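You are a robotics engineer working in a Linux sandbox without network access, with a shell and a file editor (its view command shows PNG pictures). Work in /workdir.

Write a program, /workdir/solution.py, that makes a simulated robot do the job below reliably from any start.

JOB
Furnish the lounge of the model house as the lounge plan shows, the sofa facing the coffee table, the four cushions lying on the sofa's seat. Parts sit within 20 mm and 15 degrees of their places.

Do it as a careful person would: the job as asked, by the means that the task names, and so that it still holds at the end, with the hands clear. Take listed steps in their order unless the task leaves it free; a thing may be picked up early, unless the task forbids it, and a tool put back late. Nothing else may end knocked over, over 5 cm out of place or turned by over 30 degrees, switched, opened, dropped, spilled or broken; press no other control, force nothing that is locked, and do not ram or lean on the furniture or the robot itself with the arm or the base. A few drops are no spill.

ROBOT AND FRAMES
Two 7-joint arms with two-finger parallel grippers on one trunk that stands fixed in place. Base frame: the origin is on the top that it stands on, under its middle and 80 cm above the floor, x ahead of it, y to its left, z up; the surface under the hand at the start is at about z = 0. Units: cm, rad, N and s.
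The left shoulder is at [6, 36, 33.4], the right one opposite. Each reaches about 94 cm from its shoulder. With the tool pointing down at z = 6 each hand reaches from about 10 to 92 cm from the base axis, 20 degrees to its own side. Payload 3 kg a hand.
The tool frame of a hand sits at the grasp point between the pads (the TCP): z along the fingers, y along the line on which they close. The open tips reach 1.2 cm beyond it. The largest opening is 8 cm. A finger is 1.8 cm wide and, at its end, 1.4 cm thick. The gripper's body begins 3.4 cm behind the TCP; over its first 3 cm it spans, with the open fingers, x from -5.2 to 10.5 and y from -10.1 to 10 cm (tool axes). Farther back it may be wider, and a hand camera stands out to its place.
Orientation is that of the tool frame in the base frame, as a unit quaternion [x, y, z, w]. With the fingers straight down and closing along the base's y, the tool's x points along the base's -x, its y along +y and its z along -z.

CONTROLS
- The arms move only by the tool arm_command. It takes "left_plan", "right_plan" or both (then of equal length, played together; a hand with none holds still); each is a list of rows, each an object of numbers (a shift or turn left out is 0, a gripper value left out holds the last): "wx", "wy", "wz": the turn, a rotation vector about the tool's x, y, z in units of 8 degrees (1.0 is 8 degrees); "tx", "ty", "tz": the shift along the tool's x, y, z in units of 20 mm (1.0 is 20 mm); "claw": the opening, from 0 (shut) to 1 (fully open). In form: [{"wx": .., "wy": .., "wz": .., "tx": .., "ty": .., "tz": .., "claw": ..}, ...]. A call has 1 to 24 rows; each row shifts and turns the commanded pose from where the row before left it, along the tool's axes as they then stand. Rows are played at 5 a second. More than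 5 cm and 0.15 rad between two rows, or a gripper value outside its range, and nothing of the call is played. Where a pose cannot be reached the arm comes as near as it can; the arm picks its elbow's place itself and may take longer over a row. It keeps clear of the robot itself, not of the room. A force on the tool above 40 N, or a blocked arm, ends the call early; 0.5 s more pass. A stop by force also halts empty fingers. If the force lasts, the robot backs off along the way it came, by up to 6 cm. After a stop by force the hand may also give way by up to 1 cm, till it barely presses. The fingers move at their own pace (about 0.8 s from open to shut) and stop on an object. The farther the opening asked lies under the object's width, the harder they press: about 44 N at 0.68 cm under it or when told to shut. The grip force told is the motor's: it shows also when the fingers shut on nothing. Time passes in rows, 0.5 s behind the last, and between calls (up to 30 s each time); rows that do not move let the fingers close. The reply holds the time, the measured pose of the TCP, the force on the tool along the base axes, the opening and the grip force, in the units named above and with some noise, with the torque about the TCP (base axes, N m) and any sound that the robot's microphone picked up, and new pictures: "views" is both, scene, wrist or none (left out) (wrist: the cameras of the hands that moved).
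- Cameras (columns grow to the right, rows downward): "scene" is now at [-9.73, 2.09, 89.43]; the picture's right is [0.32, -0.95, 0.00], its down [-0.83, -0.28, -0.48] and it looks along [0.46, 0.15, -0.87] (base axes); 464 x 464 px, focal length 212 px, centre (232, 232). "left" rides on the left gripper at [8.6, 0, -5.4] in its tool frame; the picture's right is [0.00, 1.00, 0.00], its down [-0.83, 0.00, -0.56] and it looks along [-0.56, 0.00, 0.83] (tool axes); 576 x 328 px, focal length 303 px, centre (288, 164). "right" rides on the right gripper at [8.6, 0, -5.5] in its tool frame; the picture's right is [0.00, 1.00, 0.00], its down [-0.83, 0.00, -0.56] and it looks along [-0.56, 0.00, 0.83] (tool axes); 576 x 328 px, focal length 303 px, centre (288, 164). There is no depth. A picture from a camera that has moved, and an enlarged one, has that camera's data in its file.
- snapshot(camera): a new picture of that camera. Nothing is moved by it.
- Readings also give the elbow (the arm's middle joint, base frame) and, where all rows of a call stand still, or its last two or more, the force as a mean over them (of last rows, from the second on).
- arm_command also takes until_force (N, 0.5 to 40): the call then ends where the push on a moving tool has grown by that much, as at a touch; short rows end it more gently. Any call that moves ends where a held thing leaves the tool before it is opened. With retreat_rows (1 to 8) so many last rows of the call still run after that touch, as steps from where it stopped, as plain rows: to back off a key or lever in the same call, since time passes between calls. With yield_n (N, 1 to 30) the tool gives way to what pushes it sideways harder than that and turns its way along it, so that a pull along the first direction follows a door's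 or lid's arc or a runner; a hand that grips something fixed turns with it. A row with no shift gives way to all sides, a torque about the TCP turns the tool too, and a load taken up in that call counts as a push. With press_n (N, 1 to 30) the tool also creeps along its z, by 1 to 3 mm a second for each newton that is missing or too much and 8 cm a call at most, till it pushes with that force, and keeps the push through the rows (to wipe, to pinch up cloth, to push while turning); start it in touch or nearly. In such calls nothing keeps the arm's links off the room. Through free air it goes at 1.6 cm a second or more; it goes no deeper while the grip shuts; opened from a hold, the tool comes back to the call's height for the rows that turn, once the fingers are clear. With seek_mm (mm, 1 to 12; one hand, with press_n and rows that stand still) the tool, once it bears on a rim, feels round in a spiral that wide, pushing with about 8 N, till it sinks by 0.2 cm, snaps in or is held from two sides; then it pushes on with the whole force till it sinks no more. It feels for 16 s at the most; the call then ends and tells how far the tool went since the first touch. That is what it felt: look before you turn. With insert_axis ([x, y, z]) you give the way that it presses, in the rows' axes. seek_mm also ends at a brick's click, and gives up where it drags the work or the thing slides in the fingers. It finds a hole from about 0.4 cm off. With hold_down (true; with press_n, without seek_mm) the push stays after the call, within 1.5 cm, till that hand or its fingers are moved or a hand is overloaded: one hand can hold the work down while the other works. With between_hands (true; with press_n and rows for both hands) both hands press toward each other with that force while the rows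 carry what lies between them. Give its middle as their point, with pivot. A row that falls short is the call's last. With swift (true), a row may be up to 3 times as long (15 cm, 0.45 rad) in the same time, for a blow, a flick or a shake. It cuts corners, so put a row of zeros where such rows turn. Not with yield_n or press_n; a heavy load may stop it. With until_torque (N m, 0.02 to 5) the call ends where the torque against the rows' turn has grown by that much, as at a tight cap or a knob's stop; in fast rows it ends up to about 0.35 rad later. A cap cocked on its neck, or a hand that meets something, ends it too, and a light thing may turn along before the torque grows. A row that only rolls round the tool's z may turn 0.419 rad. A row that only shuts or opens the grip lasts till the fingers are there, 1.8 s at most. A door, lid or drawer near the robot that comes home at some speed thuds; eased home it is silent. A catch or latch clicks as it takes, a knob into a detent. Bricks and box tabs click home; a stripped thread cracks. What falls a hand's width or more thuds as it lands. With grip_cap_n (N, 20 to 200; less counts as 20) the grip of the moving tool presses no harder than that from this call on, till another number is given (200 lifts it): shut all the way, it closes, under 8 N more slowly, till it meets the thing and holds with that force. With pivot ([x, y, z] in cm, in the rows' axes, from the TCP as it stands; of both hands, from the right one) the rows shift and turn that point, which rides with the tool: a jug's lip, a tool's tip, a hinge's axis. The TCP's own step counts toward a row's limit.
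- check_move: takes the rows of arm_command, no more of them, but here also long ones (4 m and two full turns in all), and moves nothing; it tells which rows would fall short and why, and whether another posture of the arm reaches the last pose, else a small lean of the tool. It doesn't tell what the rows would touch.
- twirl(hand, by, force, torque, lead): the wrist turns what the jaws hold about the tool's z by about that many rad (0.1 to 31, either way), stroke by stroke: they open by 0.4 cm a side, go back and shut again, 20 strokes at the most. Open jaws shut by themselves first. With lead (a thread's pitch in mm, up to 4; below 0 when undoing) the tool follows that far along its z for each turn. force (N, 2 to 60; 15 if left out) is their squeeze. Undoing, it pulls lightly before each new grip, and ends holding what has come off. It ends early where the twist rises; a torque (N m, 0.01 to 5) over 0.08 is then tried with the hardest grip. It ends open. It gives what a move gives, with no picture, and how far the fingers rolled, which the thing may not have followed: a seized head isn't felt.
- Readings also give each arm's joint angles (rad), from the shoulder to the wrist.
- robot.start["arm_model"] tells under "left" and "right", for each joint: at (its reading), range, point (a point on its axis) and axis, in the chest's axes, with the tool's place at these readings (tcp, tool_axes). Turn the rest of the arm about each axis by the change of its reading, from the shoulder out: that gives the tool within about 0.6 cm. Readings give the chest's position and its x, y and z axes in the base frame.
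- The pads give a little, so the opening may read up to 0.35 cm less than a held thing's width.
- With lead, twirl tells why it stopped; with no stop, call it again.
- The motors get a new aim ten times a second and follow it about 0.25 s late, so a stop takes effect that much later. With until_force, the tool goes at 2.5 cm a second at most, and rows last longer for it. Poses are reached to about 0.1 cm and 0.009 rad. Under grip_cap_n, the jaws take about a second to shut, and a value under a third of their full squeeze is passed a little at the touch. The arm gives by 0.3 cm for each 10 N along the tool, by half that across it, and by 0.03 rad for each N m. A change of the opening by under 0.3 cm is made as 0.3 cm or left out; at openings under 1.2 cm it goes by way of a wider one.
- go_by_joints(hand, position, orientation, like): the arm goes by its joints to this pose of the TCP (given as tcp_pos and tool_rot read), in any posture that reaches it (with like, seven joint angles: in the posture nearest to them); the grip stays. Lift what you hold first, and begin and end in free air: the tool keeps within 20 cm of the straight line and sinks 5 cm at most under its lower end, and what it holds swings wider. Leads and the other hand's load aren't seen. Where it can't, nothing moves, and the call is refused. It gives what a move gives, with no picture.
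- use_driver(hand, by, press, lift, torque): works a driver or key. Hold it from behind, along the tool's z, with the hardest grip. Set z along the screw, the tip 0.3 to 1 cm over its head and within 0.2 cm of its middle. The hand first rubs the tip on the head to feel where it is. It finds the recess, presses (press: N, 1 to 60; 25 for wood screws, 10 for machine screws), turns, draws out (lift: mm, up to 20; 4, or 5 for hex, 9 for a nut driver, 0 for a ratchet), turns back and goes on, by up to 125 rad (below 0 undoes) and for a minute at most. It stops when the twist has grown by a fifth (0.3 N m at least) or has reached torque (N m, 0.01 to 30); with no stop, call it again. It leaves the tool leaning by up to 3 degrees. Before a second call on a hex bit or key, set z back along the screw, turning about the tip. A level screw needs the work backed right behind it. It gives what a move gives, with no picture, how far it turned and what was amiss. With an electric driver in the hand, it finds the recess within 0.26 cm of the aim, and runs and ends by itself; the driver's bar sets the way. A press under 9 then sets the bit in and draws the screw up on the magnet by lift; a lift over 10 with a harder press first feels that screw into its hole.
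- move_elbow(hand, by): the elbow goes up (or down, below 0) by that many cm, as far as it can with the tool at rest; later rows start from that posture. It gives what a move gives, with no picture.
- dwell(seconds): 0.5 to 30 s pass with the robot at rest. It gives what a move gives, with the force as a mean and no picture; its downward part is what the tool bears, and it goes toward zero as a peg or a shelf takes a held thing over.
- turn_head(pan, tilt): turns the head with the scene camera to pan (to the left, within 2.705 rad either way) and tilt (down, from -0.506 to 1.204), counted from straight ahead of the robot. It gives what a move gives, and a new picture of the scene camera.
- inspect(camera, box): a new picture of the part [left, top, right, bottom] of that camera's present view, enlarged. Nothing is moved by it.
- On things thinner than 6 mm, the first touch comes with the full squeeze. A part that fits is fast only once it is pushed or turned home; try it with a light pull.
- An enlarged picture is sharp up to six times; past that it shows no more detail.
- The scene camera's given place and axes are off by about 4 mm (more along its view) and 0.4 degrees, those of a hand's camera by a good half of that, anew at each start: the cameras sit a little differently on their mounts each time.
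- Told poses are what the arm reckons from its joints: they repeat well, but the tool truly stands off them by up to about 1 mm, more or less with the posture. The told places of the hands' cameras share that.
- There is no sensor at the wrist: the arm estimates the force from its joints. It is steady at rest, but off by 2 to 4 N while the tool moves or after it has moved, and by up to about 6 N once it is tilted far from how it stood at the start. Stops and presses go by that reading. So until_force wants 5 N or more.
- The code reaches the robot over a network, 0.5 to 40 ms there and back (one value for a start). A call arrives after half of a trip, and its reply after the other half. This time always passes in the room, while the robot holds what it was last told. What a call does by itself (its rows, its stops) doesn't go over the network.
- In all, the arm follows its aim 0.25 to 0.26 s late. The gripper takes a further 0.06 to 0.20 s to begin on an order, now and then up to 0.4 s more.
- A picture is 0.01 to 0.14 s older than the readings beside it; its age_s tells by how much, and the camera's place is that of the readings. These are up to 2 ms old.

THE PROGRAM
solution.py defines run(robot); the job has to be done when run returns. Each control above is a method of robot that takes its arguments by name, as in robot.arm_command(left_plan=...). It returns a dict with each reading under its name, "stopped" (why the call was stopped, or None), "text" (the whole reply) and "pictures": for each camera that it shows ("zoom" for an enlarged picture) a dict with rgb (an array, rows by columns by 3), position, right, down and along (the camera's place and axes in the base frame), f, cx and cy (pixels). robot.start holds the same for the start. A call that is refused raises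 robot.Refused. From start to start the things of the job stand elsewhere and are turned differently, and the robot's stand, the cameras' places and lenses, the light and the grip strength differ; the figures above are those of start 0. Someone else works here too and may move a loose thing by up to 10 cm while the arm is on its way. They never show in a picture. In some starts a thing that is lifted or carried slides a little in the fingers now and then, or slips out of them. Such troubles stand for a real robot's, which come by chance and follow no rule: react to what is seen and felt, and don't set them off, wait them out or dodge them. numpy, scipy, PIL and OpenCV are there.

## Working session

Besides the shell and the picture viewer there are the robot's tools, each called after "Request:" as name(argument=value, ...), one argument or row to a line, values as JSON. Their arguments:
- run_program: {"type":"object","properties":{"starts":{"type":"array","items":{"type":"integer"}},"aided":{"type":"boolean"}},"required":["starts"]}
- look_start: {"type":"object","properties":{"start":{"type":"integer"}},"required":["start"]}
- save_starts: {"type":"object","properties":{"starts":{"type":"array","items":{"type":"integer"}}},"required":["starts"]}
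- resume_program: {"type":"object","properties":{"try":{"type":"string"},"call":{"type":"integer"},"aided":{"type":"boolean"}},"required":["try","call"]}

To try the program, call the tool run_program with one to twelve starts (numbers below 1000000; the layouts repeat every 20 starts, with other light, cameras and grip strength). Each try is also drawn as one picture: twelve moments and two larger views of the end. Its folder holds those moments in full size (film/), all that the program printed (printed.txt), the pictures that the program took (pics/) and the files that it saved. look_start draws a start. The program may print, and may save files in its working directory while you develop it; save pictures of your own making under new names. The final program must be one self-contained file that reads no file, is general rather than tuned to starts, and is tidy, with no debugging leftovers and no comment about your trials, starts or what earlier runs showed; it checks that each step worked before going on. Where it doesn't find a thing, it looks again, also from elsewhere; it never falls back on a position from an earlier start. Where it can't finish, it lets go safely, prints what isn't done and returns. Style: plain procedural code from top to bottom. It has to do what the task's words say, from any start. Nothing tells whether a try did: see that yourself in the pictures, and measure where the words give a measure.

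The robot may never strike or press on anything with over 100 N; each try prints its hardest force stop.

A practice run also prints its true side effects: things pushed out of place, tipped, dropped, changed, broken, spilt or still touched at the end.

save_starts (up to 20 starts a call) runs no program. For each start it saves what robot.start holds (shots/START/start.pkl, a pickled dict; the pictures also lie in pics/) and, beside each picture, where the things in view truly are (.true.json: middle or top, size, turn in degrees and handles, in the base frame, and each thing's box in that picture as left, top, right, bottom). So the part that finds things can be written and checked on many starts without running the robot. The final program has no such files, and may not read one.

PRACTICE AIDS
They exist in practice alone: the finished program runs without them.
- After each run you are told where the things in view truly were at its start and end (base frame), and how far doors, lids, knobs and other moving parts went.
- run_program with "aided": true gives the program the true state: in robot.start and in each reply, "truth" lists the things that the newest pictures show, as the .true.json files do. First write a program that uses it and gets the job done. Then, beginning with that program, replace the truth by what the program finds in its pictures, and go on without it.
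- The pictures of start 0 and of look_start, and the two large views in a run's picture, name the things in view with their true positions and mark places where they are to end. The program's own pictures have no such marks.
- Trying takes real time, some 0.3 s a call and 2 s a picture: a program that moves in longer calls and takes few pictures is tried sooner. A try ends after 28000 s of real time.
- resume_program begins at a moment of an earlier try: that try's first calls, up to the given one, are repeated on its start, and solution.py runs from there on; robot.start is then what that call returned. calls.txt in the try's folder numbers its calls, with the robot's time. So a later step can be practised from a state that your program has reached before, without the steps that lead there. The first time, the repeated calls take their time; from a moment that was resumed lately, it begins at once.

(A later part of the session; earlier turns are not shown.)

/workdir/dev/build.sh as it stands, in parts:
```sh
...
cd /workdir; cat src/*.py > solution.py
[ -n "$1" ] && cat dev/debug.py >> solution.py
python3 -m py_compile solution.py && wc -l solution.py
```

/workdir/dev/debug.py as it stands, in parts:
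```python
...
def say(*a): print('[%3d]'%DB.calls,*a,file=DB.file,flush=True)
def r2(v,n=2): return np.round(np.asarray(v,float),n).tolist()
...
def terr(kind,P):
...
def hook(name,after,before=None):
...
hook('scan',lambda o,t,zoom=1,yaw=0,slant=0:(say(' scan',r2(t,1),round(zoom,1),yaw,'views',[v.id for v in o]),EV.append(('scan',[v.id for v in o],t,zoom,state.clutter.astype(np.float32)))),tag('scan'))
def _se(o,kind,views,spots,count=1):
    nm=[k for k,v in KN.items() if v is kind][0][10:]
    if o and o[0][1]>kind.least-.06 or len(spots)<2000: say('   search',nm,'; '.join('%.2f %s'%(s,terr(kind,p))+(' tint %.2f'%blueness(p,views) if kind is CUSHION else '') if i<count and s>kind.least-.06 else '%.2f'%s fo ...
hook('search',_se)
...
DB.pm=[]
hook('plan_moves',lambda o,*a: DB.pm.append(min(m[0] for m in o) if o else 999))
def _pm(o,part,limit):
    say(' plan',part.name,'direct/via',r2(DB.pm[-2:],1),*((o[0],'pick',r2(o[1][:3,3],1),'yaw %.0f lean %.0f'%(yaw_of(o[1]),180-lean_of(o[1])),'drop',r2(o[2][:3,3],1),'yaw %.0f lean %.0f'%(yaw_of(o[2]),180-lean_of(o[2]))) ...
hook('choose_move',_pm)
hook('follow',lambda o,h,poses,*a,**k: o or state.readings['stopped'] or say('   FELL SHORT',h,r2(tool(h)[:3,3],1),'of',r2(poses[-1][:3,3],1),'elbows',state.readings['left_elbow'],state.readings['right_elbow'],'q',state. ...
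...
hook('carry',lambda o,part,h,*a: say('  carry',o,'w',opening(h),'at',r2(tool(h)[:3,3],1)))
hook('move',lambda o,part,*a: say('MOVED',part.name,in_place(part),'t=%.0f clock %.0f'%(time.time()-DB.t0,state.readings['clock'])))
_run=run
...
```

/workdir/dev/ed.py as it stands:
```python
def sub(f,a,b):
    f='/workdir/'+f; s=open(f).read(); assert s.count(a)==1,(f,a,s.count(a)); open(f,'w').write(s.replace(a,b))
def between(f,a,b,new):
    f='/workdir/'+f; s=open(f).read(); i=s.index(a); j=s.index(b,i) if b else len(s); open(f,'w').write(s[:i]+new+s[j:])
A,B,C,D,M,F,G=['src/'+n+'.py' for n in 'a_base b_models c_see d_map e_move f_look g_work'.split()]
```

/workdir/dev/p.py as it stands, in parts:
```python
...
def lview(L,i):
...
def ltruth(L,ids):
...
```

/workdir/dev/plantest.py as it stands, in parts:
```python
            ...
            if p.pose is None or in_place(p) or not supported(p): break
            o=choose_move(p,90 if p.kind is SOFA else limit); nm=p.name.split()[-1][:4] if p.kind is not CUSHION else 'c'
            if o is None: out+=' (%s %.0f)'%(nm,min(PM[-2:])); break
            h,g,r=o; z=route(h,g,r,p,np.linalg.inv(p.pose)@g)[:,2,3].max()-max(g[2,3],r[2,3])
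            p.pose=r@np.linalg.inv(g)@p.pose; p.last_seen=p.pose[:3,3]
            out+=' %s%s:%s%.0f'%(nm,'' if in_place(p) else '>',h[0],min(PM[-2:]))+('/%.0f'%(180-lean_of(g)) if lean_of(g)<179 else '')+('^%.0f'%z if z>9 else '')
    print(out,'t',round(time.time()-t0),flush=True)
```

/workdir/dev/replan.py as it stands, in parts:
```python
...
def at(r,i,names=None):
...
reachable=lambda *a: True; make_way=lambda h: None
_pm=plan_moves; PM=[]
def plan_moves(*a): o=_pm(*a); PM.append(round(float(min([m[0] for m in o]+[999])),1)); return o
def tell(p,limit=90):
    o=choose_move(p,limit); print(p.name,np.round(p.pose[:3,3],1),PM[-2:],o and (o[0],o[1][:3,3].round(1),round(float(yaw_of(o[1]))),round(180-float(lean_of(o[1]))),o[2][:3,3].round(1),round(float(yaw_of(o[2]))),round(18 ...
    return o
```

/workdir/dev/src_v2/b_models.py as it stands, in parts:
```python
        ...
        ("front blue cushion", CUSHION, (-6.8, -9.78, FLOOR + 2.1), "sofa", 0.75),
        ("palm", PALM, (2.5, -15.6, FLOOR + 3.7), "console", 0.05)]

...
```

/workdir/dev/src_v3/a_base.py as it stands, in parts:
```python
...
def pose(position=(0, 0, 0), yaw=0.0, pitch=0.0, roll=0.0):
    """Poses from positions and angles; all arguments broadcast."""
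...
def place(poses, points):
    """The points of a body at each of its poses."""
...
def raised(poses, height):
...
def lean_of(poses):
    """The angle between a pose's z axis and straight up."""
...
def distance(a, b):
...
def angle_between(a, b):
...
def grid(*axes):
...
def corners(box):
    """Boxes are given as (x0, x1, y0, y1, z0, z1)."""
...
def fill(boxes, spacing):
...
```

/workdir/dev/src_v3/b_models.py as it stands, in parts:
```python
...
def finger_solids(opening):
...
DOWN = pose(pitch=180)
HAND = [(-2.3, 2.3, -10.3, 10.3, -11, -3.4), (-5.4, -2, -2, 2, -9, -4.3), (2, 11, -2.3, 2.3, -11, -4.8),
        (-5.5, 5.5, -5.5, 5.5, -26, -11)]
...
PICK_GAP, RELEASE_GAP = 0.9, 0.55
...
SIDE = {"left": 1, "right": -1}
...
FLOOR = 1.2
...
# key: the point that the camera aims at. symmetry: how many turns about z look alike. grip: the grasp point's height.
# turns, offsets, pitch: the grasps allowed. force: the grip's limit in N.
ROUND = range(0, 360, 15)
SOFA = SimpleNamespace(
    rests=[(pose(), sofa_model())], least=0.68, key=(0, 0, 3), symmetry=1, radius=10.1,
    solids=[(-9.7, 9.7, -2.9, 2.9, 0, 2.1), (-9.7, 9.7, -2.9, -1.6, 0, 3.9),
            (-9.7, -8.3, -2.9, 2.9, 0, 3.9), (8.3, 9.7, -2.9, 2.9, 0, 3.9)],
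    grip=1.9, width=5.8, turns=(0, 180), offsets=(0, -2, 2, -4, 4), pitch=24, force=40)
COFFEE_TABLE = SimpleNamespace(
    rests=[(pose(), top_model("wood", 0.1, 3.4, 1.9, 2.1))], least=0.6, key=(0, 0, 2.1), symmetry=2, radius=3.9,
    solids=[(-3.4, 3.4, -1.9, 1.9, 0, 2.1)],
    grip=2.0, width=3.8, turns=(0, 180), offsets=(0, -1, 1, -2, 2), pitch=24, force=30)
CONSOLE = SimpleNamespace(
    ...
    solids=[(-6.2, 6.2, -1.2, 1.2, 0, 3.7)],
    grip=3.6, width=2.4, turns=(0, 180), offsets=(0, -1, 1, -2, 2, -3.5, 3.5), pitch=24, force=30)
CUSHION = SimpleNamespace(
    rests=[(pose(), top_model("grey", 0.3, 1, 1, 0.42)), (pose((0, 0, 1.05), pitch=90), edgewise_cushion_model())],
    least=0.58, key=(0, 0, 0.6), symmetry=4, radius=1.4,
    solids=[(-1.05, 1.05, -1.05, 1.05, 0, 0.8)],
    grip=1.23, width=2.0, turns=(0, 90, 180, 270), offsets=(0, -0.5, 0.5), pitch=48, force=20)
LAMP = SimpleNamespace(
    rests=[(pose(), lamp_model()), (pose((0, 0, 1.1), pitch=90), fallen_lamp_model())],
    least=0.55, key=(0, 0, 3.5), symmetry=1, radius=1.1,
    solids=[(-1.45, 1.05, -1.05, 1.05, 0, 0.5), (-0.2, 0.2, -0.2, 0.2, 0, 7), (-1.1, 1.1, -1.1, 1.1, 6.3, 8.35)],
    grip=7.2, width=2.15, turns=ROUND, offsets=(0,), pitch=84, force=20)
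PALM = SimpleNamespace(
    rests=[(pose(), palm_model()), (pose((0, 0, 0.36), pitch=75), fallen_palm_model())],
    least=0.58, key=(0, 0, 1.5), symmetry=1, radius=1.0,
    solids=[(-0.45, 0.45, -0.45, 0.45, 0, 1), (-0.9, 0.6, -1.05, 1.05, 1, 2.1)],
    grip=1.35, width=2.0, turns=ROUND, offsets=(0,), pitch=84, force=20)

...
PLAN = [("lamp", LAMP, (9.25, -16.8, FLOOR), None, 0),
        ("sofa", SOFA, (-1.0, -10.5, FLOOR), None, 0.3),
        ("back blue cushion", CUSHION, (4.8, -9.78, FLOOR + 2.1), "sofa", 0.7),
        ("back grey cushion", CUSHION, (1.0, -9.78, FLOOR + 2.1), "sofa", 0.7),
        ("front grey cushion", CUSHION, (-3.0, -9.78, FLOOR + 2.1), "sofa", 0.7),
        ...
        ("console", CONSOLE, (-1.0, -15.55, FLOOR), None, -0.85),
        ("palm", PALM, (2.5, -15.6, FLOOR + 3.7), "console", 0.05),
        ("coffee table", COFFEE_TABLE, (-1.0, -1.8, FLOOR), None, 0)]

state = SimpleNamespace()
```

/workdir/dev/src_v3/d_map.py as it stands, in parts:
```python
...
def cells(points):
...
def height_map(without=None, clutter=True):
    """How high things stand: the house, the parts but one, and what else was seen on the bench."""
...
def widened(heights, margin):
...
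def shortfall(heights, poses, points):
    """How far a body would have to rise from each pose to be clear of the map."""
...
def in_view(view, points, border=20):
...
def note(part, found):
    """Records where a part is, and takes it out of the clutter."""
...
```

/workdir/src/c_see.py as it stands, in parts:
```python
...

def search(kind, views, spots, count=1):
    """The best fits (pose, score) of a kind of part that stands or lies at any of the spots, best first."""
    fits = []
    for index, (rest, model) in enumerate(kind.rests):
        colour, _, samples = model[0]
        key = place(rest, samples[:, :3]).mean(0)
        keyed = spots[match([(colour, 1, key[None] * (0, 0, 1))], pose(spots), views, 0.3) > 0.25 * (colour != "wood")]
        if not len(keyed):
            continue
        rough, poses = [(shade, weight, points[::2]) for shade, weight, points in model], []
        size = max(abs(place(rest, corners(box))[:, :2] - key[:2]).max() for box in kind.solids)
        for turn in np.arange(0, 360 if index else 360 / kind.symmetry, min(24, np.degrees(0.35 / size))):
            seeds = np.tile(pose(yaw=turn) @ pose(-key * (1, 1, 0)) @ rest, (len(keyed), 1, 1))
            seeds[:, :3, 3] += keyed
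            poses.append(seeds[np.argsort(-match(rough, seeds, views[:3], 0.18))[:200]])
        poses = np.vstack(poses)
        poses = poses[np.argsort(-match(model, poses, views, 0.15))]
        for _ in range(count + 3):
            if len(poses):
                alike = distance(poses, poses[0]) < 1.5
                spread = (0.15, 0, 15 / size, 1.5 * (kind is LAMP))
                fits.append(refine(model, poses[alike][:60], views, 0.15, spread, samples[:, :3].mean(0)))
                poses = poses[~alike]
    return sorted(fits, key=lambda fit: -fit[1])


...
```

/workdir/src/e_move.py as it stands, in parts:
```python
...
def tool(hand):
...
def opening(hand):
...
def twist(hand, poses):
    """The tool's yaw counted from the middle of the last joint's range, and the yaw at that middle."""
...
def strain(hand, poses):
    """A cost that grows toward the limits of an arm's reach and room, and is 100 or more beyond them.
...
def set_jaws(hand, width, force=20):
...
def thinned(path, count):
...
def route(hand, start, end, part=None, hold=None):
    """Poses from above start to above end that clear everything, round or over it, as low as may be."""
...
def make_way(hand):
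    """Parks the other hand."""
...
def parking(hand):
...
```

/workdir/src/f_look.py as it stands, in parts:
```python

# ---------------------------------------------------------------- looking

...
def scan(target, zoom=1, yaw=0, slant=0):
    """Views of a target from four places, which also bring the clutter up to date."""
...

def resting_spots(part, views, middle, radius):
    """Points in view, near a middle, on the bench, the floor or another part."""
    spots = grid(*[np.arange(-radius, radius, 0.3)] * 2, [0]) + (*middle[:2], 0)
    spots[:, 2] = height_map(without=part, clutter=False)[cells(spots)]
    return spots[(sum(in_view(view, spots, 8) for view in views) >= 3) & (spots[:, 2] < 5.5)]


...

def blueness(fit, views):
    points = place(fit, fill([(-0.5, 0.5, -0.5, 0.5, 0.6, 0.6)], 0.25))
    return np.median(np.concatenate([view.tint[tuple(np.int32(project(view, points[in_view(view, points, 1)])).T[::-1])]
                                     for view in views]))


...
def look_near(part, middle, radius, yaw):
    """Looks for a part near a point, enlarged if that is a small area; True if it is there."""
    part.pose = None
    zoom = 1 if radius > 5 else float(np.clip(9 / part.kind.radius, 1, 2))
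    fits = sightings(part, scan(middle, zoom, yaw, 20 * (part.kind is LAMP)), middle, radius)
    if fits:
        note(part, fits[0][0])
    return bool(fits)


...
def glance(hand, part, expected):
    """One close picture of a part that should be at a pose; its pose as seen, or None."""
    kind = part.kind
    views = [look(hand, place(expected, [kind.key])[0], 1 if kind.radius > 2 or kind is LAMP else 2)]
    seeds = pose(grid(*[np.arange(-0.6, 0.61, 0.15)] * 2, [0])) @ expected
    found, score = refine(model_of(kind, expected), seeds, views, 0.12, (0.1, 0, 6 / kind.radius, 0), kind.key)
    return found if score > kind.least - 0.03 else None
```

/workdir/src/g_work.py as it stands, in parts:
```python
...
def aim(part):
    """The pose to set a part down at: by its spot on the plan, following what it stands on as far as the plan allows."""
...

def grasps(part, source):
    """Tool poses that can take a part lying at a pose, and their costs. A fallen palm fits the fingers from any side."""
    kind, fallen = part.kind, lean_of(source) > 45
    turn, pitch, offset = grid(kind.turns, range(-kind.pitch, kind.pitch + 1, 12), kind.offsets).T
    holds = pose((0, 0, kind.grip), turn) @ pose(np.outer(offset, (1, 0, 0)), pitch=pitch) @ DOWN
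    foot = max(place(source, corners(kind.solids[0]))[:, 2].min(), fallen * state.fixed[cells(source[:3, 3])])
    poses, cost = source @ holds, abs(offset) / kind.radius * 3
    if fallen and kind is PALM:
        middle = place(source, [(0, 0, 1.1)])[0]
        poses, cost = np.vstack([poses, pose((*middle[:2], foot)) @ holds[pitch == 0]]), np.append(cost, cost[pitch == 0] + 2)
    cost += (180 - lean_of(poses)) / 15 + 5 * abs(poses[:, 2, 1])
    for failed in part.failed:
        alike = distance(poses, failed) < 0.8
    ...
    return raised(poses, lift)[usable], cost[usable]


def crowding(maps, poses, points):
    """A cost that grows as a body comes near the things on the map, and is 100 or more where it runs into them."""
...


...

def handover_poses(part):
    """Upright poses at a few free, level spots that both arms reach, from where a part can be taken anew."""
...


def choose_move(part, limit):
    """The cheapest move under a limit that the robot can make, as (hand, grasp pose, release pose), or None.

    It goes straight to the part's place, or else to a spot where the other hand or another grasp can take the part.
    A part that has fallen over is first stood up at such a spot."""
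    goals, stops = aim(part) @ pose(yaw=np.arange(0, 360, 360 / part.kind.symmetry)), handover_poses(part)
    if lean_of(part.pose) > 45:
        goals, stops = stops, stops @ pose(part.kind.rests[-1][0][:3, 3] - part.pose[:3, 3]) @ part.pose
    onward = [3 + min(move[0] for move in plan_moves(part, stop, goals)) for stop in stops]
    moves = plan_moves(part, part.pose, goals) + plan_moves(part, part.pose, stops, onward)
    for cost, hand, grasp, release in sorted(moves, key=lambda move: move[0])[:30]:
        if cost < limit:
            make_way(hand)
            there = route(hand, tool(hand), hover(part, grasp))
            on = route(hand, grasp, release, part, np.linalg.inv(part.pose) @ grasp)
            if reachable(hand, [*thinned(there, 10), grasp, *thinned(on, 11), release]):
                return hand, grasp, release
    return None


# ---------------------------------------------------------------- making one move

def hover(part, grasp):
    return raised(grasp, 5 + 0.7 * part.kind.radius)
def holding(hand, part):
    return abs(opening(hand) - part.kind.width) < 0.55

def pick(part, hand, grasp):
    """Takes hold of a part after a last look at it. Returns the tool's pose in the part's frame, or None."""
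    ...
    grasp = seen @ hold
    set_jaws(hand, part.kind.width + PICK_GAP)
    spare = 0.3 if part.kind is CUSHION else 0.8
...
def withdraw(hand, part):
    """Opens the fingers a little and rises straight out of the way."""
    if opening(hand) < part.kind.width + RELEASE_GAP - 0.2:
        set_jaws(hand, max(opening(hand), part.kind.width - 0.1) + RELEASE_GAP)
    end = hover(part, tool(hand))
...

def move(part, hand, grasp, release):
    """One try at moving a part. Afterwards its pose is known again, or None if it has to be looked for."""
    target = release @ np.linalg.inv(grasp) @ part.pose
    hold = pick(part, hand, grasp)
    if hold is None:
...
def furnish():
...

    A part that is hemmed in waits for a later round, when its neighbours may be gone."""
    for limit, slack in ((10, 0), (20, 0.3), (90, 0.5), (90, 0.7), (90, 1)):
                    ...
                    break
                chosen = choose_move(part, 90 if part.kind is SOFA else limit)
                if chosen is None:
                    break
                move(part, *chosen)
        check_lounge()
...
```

```bash
cd /workdir && python3 - <<'E'
exec(open('/workdir/dev/ed.py').read())
between(G,'def grasps(','def crowding','''def grasps(part, source, askew):
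    """Tool poses that can take a part lying at a pose, and their costs: square to the part, or askew from any side."""
    kind = part.kind
    foot = max(place(source, corners(kind.solids[0]))[:, 2].min(), (lean_of(source) > 45) * state.fixed[cells(source[:3, 3])])
    if askew:
        source = pose((*place(source, fill(kind.solids, 9)).mean(0)[:2], foot))
    turn, pitch, offset = grid(ROUND if askew else kind.turns, range(-kind.pitch, kind.pitch + 1, 12), [0] if askew else kind.offsets).T
    poses = source @ pose((0, 0, kind.grip), turn) @ pose(np.outer(offset, (1, 0, 0)), pitch=pitch) @ DOWN
    cost = (180 - lean_of(poses)) / 15 + abs(offset) / kind.radius * 3 + 5 * abs(poses[:, 2, 1])
    for failed in part.failed:
        alike = distance(poses, failed) < 0.8
        cost += alike * (4 * (angle_between(poses, failed) < 20) + 2 * (abs(poses[:, :3, 1] @ failed[:3, 1]) > 0.9))
    lift = np.maximum(0, foot + 0.03 - place(poses, corners((-0.9, 0.9, -2, 2, 1.2, 1.2)))[..., 2].min(1))
    usable = (abs(poses[:, 2, 1]) < 0.2) & (lean_of(poses) > 125)
    return raised(poses, lift)[usable], cost[usable]


''')
between(G,'def plan_moves(','def handover_poses','''def plan_moves(part, source, targets, extra=0.0, askew=False):
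    """The ways to take a part from a pose to any of the targets, each with its cost."""
    picks, costs = grasps(part, source, askew)
    span = part.kind.span if askew else part.kind.width
    maps = [[widened(heights, margin) for margin in (0, 0.2, 0.5, 0.9, 1.4)] for heights in (height_map(part), height_map())]
    body = fill(HAND[:3], 1.0)
    body = np.vstack([body[(body[:, 2] > -6) | (body[:, 2] < -10.5) | (body[:, 0] < -5)], fill(HAND[3:], 3)])
    fingers = [fill(finger_solids(span + gap), 0.4) for gap in (PICK_GAP, RELEASE_GAP)]
    costs = costs + crowding(maps[0], picks, fingers[0]) + 2 * crowding(maps[1], picks, body)
    kept = np.argsort(costs)[:120]
    picks, costs = picks[kept], costs[kept]
    drops = targets[:, None] @ np.linalg.inv(source) @ picks
    costs = costs + [crowding(maps[0], each, fingers[1]) + 2 * crowding(maps[0], each, body) for each in drops]
    occupied = (shortfall(maps[0][0], targets, fill(part.kind.solids[:1], 0.5)) > 0.5) & (lean_of(targets) < 45)
    costs += (extra + 100 * occupied)[:, None]
    moves = []
    for hand in SIDE:
        total = costs + (180 - lean_of(drops)) / 15 + abs(twist(hand, picks)[0] - twist(hand, drops)[0]) / 250
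        total += sum(np.maximum(strain(hand, poses), strain(hand, raised(poses, 6))) for poses in (picks, drops))
        total += 0.5 * (distance(tool(hand), parking(hand)) < 3)
        moves += [SimpleNamespace(cost=total[best, index], hand=hand, grasp=picks[index], release=drops[best, index], span=span)
                  for index, best in enumerate(total.argmin(0))]
    return moves


''')
between(G,'def choose_move(','# ------','''def choose_move(part, limit):
    """The cheapest move under a limit that the robot can make, or None.

    It goes straight to the part's place, or else to a spot where the other hand or another grasp can take the part.
    A part that has fallen over is first stood up at such a spot. A small part that is hemmed in may be taken there askew."""
    goals, stops = aim(part) @ pose(yaw=np.arange(0, 360, 360 / part.kind.symmetry)), handover_poses(part)
    if lean_of(part.pose) > 45:
        goals, stops = stops, stops @ pose(part.kind.rests[-1][0][:3, 3] - part.pose[:3, 3]) @ part.pose
    onward = np.array([3 + min(move.cost for move in plan_moves(part, stop, goals)) for stop in stops])
    moves = plan_moves(part, part.pose, goals) + plan_moves(part, part.pose, stops, onward)
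    if part.kind.span:
        moves += plan_moves(part, part.pose, stops, onward + 5, askew=True)
    for move in sorted(moves, key=lambda move: move.cost)[:30]:
        if move.cost < limit:
            make_way(move.hand)
            there = route(move.hand, tool(move.hand), hover(part, move.grasp))
            on = route(move.hand, move.grasp, move.release, part, np.linalg.inv(part.pose) @ move.grasp)
            if reachable(move.hand, [*thinned(there, 10), move.grasp, *thinned(on, 11), move.release]):
                return move
    return None


''')
sub(G,'return abs(opening(hand) - part.kind.width) < 0.55','return part.kind.width - 0.55 < opening(hand) < part.span + 0.55')
sub(G,'set_jaws(hand, part.kind.width + PICK_GAP)','set_jaws(hand, part.span + PICK_GAP)')
sub(G,'''    if opening(hand) < part.kind.width + RELEASE_GAP - 0.2:
        set_jaws(hand, max(opening(hand), part.kind.width - 0.1) + RELEASE_GAP)''','''    if opening(hand) < part.span + PICK_GAP - 0.2:
        set_jaws(hand, max(opening(hand), part.span - 0.1) + RELEASE_GAP)''')
sub(G,'''def move(part, hand, grasp, release):
    """One try at moving a part. Afterwards its pose is known again, or None if it has to be looked for."""
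    target = release @ np.linalg.inv(grasp) @ part.pose
    hold = pick(part, hand, grasp)''','''def make_move(part, move):
    """One try at moving a part. Afterwards its pose is known again, or None if it has to be looked for."""
    hand, part.span = move.hand, move.span
    target = move.release @ np.linalg.inv(move.grasp) @ part.pose
    hold = pick(part, hand, move.grasp)''')
sub(G,'''                chosen = choose_move(part, 90 if part.kind is SOFA else limit)
                if chosen is None:
                    break
                move(part, *chosen)''','''                move = choose_move(part, 90 if state.fixed[cells(part.last_seen)] else limit)
                if move is None:
                    break
                make_move(part, move)''')
sub(G,'A part that is hemmed in waits for','A part that is hemmed in on the bench waits for')
sub(B,"pitch=24, force=40)","pitch=24, force=40, span=None)")
sub(B,"(0, -1, 1, -2, 2), pitch=24, force=30)","(0, -1, 1, -2, 2), pitch=24, force=30, span=None)")
sub(B,"3.5, 3.5), pitch=24, force=30)","3.5, 3.5), pitch=24, force=30, span=None)")
sub(B,"pitch=48, force=20)","pitch=48, force=20, span=2.6)")
sub(B,"width=2.15, turns=ROUND, offsets=(0,), pitch=84, force=20)","width=2.15, turns=ROUND, offsets=(0,), pitch=84, force=20, span=None)")
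sub(B,"width=2.0, turns=ROUND, offsets=(0,), pitch=84, force=20)","width=2.0, turns=ROUND, offsets=(0,), pitch=84, force=20, span=2.0)")
sub(B,"force: the grip's limit in N.","force: the grip's limit in N. span: its width when taken askew, if it can be.")
sub(B,'''        ("palm", PALM, (2.5, -15.6, FLOOR + 3.7), "console", 0.05),
        ("coffee table", COFFEE_TABLE, (-1.0, -1.8, FLOOR), None, 0)]''','''        ("palm", PALM, (2.5, -15.6, FLOOR + 3.7), "console", 0.05)]''')
sub(B,'''None, 0.3),
''','''None, 0.3),
        ("coffee table", COFFEE_TABLE, (-1.0, -1.8, FLOOR), None, 0),
''')
# perched search
between(F,'def resting_spots(','def blueness','''def resting_spots(part, views, middle, radius, perched):
    """Points in view, near a middle, on the bench, the floor or another part; or perched on whatever stands there."""
    spots = grid(*[np.arange(-radius, radius, 0.3)] * 2, [0]) + (*middle[:2], 0)
    heights = height_map(without=part, clutter=False)
    if perched:
        heights = widened(np.maximum(heights, height_map(without=part) - part.kind.key[2]), 1.2)
    spots[:, 2] = heights[cells(spots)]
    return spots[(sum(in_view(view, spots, 8) for view in views) >= 3) & (spots[:, 2] < 6.5)]


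def sightings(part, views, middle, radius, perched=False):
    """Good fits for a part, best first, leaving out the cushions that are known to be others.

    A wide search takes weaker fits, which a close look then has to confirm. A fit as fallen over counts for less."""
    kind, wide = part.kind, radius > 5
    spots = resting_spots(part, views, middle, radius, perched) if views else []
    taken = [other.pose for other in state.parts.values() if other.kind is kind and other is not part and other.pose is not None]
    found = []
    for fit, score in search(kind, views, spots, 5 if kind is CUSHION else 1, 0.3 * perched) if len(spots) else []:
        if lean_of(fit) > 45:
            score -= 1 if wide and kind is CUSHION else 0.12 if kind is CUSHION else 0.05
        if score > kind.least - 0.06 * wide + 0.08 * perched and all(distance(fit, other) > 1.4 for other in taken):
            key = place(fit, [kind.key])[0]
            found.append((fit, score - 0.1 * sum(np.linalg.norm(key - spot) < 2 for spot in part.mistaken)))
    return sorted(found, key=lambda each: -each[1])


''')
sub(C,'def search(kind, views, spots, count=1):','def search(kind, views, spots, count, height_doubt):')
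sub(C,'spread = (0.15, 0, 15 / size,','spread = (0.15, height_doubt, 15 / size,')
sub(F,'''    fits = sightings(part, scan(middle, zoom, yaw, 20 * (part.kind is LAMP)), middle, radius)
''','''    views = scan(middle, zoom, yaw, 20 * (part.kind is LAMP))
    fits = sightings(part, views, middle, radius) or sightings(part, views, middle, min(radius, 8), perched=True)
''')
sub(F,'''    return found if score > kind.least - 0.03 else None''','''    if score > kind.least - 0.03:
        return found
    return expected if lean_of(expected) > 45 and score > 0.3 else None''')
sub(F,'''its pose as seen, or None."""''','''its pose as seen, or None.

    A part that has fallen over shows poorly from the side, so a faint match will do to say that it is still there."""''')
# debug wrapper
s=open('dev/debug.py').read()
s=s.replace("def _se(o,kind,views,spots,count=1):","def _se(o,kind,views,spots,count,hd):").replace("say('   search',nm,","say('   search'+' PERCHED'*(hd>0),nm,")
s=s.replace("hook('plan_moves',lambda o,*a: DB.pm.append(min(m[0] for m in o) if o else 999))","hook('plan_moves',lambda o,*a,**k: DB.pm.append(min(m.cost for m in o) if o else 999))")
s=s.replace("def _pm(o,part,limit):\n","def _pm(o,part,limit):\n    o=o and (o.hand+' ASKEW'*(abs(o.cost-DB.pm[-1])<1e-6 and bool(part.kind.span)),o.grasp,o.release)\n").replace("r2(DB.pm[-2:],1)","r2(DB.pm[-3 if part.kind.span else -2:],1)")
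s=s.replace("hook('move',","hook('make_move',")
open('dev/debug.py','w').write(s)
s=open('dev/replan.py').read()
s=s.replace("def plan_moves(*a): o=_pm(*a)","def plan_moves(*a,**k): o=_pm(*a,**k)").replace("m[0] for m","m.cost for m").replace("o=choose_move(p,limit); print","m=choose_move(p,limit); o=m and (m.hand,m.grasp,m.release); print").replace("PM[-2:]","PM[-3:]")
open('dev/replan.py','w').write(s)
s=open('dev/plantest.py').read()
s=s.replace("def plan_moves(*a): o=_pm(*a)","def plan_moves(*a,**k): o=_pm(*a,**k)").replace("m[0] for m","m.cost for m").replace("h,g,r=o;","h,g,r=o.hand,o.grasp,o.release;").replace("h[0],min(PM[-2:]))","h[0],o.cost)+'!'*(o.span!=p.kind.width)").replace("90 if p.kind is SOFA else limit","90 if state.fixed[cells(p.last_seen)] else limit")
open('dev/plantest.py','w').write(s)
E
python3 - <<'E'
exec(open('dev/replan.py').read())
at('runs/021_start0',60); tell(state.parts['back grey cushion'])
at('runs/021_start0',216); [tell(p) for p in state.parts.values() if p.kind is CUSHION and p.pose[1,3]<0]
for r,i in (('runs/021_start0',90),('runs/017_start6',112),('runs/021_start2',144)):
    L=at(r,i); p=state.parts['palm']; v=[lview(L,k) for k in range(i-3,i+1)]; c=p.last_seen; p.pose=None
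    f=sightings(p,v,c,4.5); note(p,f[0][0]); print(round(f[0][1],2),end=' '); tell(p)
L=at('runs/021_start2',66); p=min([p for p in state.parts.values() if p.kind is CUSHION],key=lambda p:np.linalg.norm(p.pose[:2,3]-(46.7,-26.9))); p.pose=None
state.clutter=[e for e in L['events'] if e[0]=='scan' and e[1] and e[1][0]==63][0][4].astype(float)
for i in (63,67):
    v=[lview(L,k) for k in range(i,i+4)]
    for per in (False,True):
        f=sightings(p,v,np.array([46.6,-23.9,5]),4.5 if i==63 else 8,per); print(i,per,[(round(s,2),terr(CUSHION,q,ltruth(L,[i])).round(2)) for q,s in f])
note(p,f[0][0]); tell(p)
E
```

```text
back grey cushion [45.1 28.9  1.2] [19.8, 24.5, 15.8] ('left', array([45.1, 28.9,  2.6]), -120, 12, array([44.8, 23.9,  2.6]), 64, 12)
back grey cushion [47.8 -9.3  0. ] [139.3, 141.9, 26.4] ('left', array([47.8, -9.3,  1.2]), -90, 0, array([37.8,  0.9,  1.2]), -173, 0)
front blue cushion [ 50.  -13.    0.1] [12.1, 16.0, 20.7] ('right', array([ 49.6, -12.7,   1.6]), -41, 24, array([37.8, 37.1,  4.8]), 0, 24)
0.75 palm [37.1 13.   1.6] [374.7, 379.1, 19.0] ('right', array([37.3, 14. ,  2.7]), 0, 24, array([30. ,  2.4,  1.5]), 135, 24)
0.82 palm [35.5  0.1  0.4] [24.3, 31.4, 14.2] ('left', array([36.1, -0.7,  1.4]), -165, 0, array([31.6,  4.9,  1.3]), -165, 0)
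0.78 palm [ 38.8 -12.8   0.4] [170.0, 15.6, 19.1] ('right', array([ 39.1, -14. ,   1.4]), 107, 15, array([30.8,  7.6,  2.6]), -28, 15)
63 False []
63 True [(np.float64(0.87), array([ 0.12, -0.02,  0.08,  0.48,  0.  ,  0.  ]))]
67 False []
67 True [(np.float64(0.81), array([ 0.09, -0.02,  0.11,  0.75,  0.  ,  0.  ]))]
back grey cushion [ 46.8 -26.9   3.7] [8.3, 12.2, 16.8] ('right', array([ 46.8, -26.9,   4.9]), 53, 0, array([46.1, 17.5,  4.5]), 1, 0)
```

```bash
cd /workdir && ls && ls dev src && wc -l src/*.py && cat dev/build.sh
```

```text
__pycache__
dev
pics
runs
shots
show_true.py
solution.py
src
start0
v
dev:
arm.py
arm2.py
arm3.py
ba.pkl
ba.py
brief.sh
build.sh
cmap.py
col2.py
col3.pkl
col3.py
cols.py
crops.py
debug.py
e1.py
ed.py
fc.pkl
final.py
fitbody.py
h.pkl
h.py
h2.py
h3.py
hand.py
handpic.py
inject.py
lib0.py
lib1.py
mont.py
p.py
palmfit.py
plan.py
plantest.py
replan.py
short.sh
show.py
src_v1
src_v2
src_v3
story.sh
sweep.py
t1.py
topple.py
trace.py
u.py
up.py
vase.py
vase2.py
vase3.py

src:
a_base.py
b_models.py
c_see.py
d_map.py
e_move.py
f_look.py
g_work.py
   90 src/a_base.py
  152 src/b_models.py
  170 src/c_see.py
   69 src/d_map.py
  153 src/e_move.py
  188 src/f_look.py
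  266 src/g_work.py
 1088 total
#!/bin/bash
cd /workdir; cat src/*.py > solution.py
[ -n "$1" ] && cat dev/debug.py >> solution.py
python3 -m py_compile solution.py && wc -l solution.py
```

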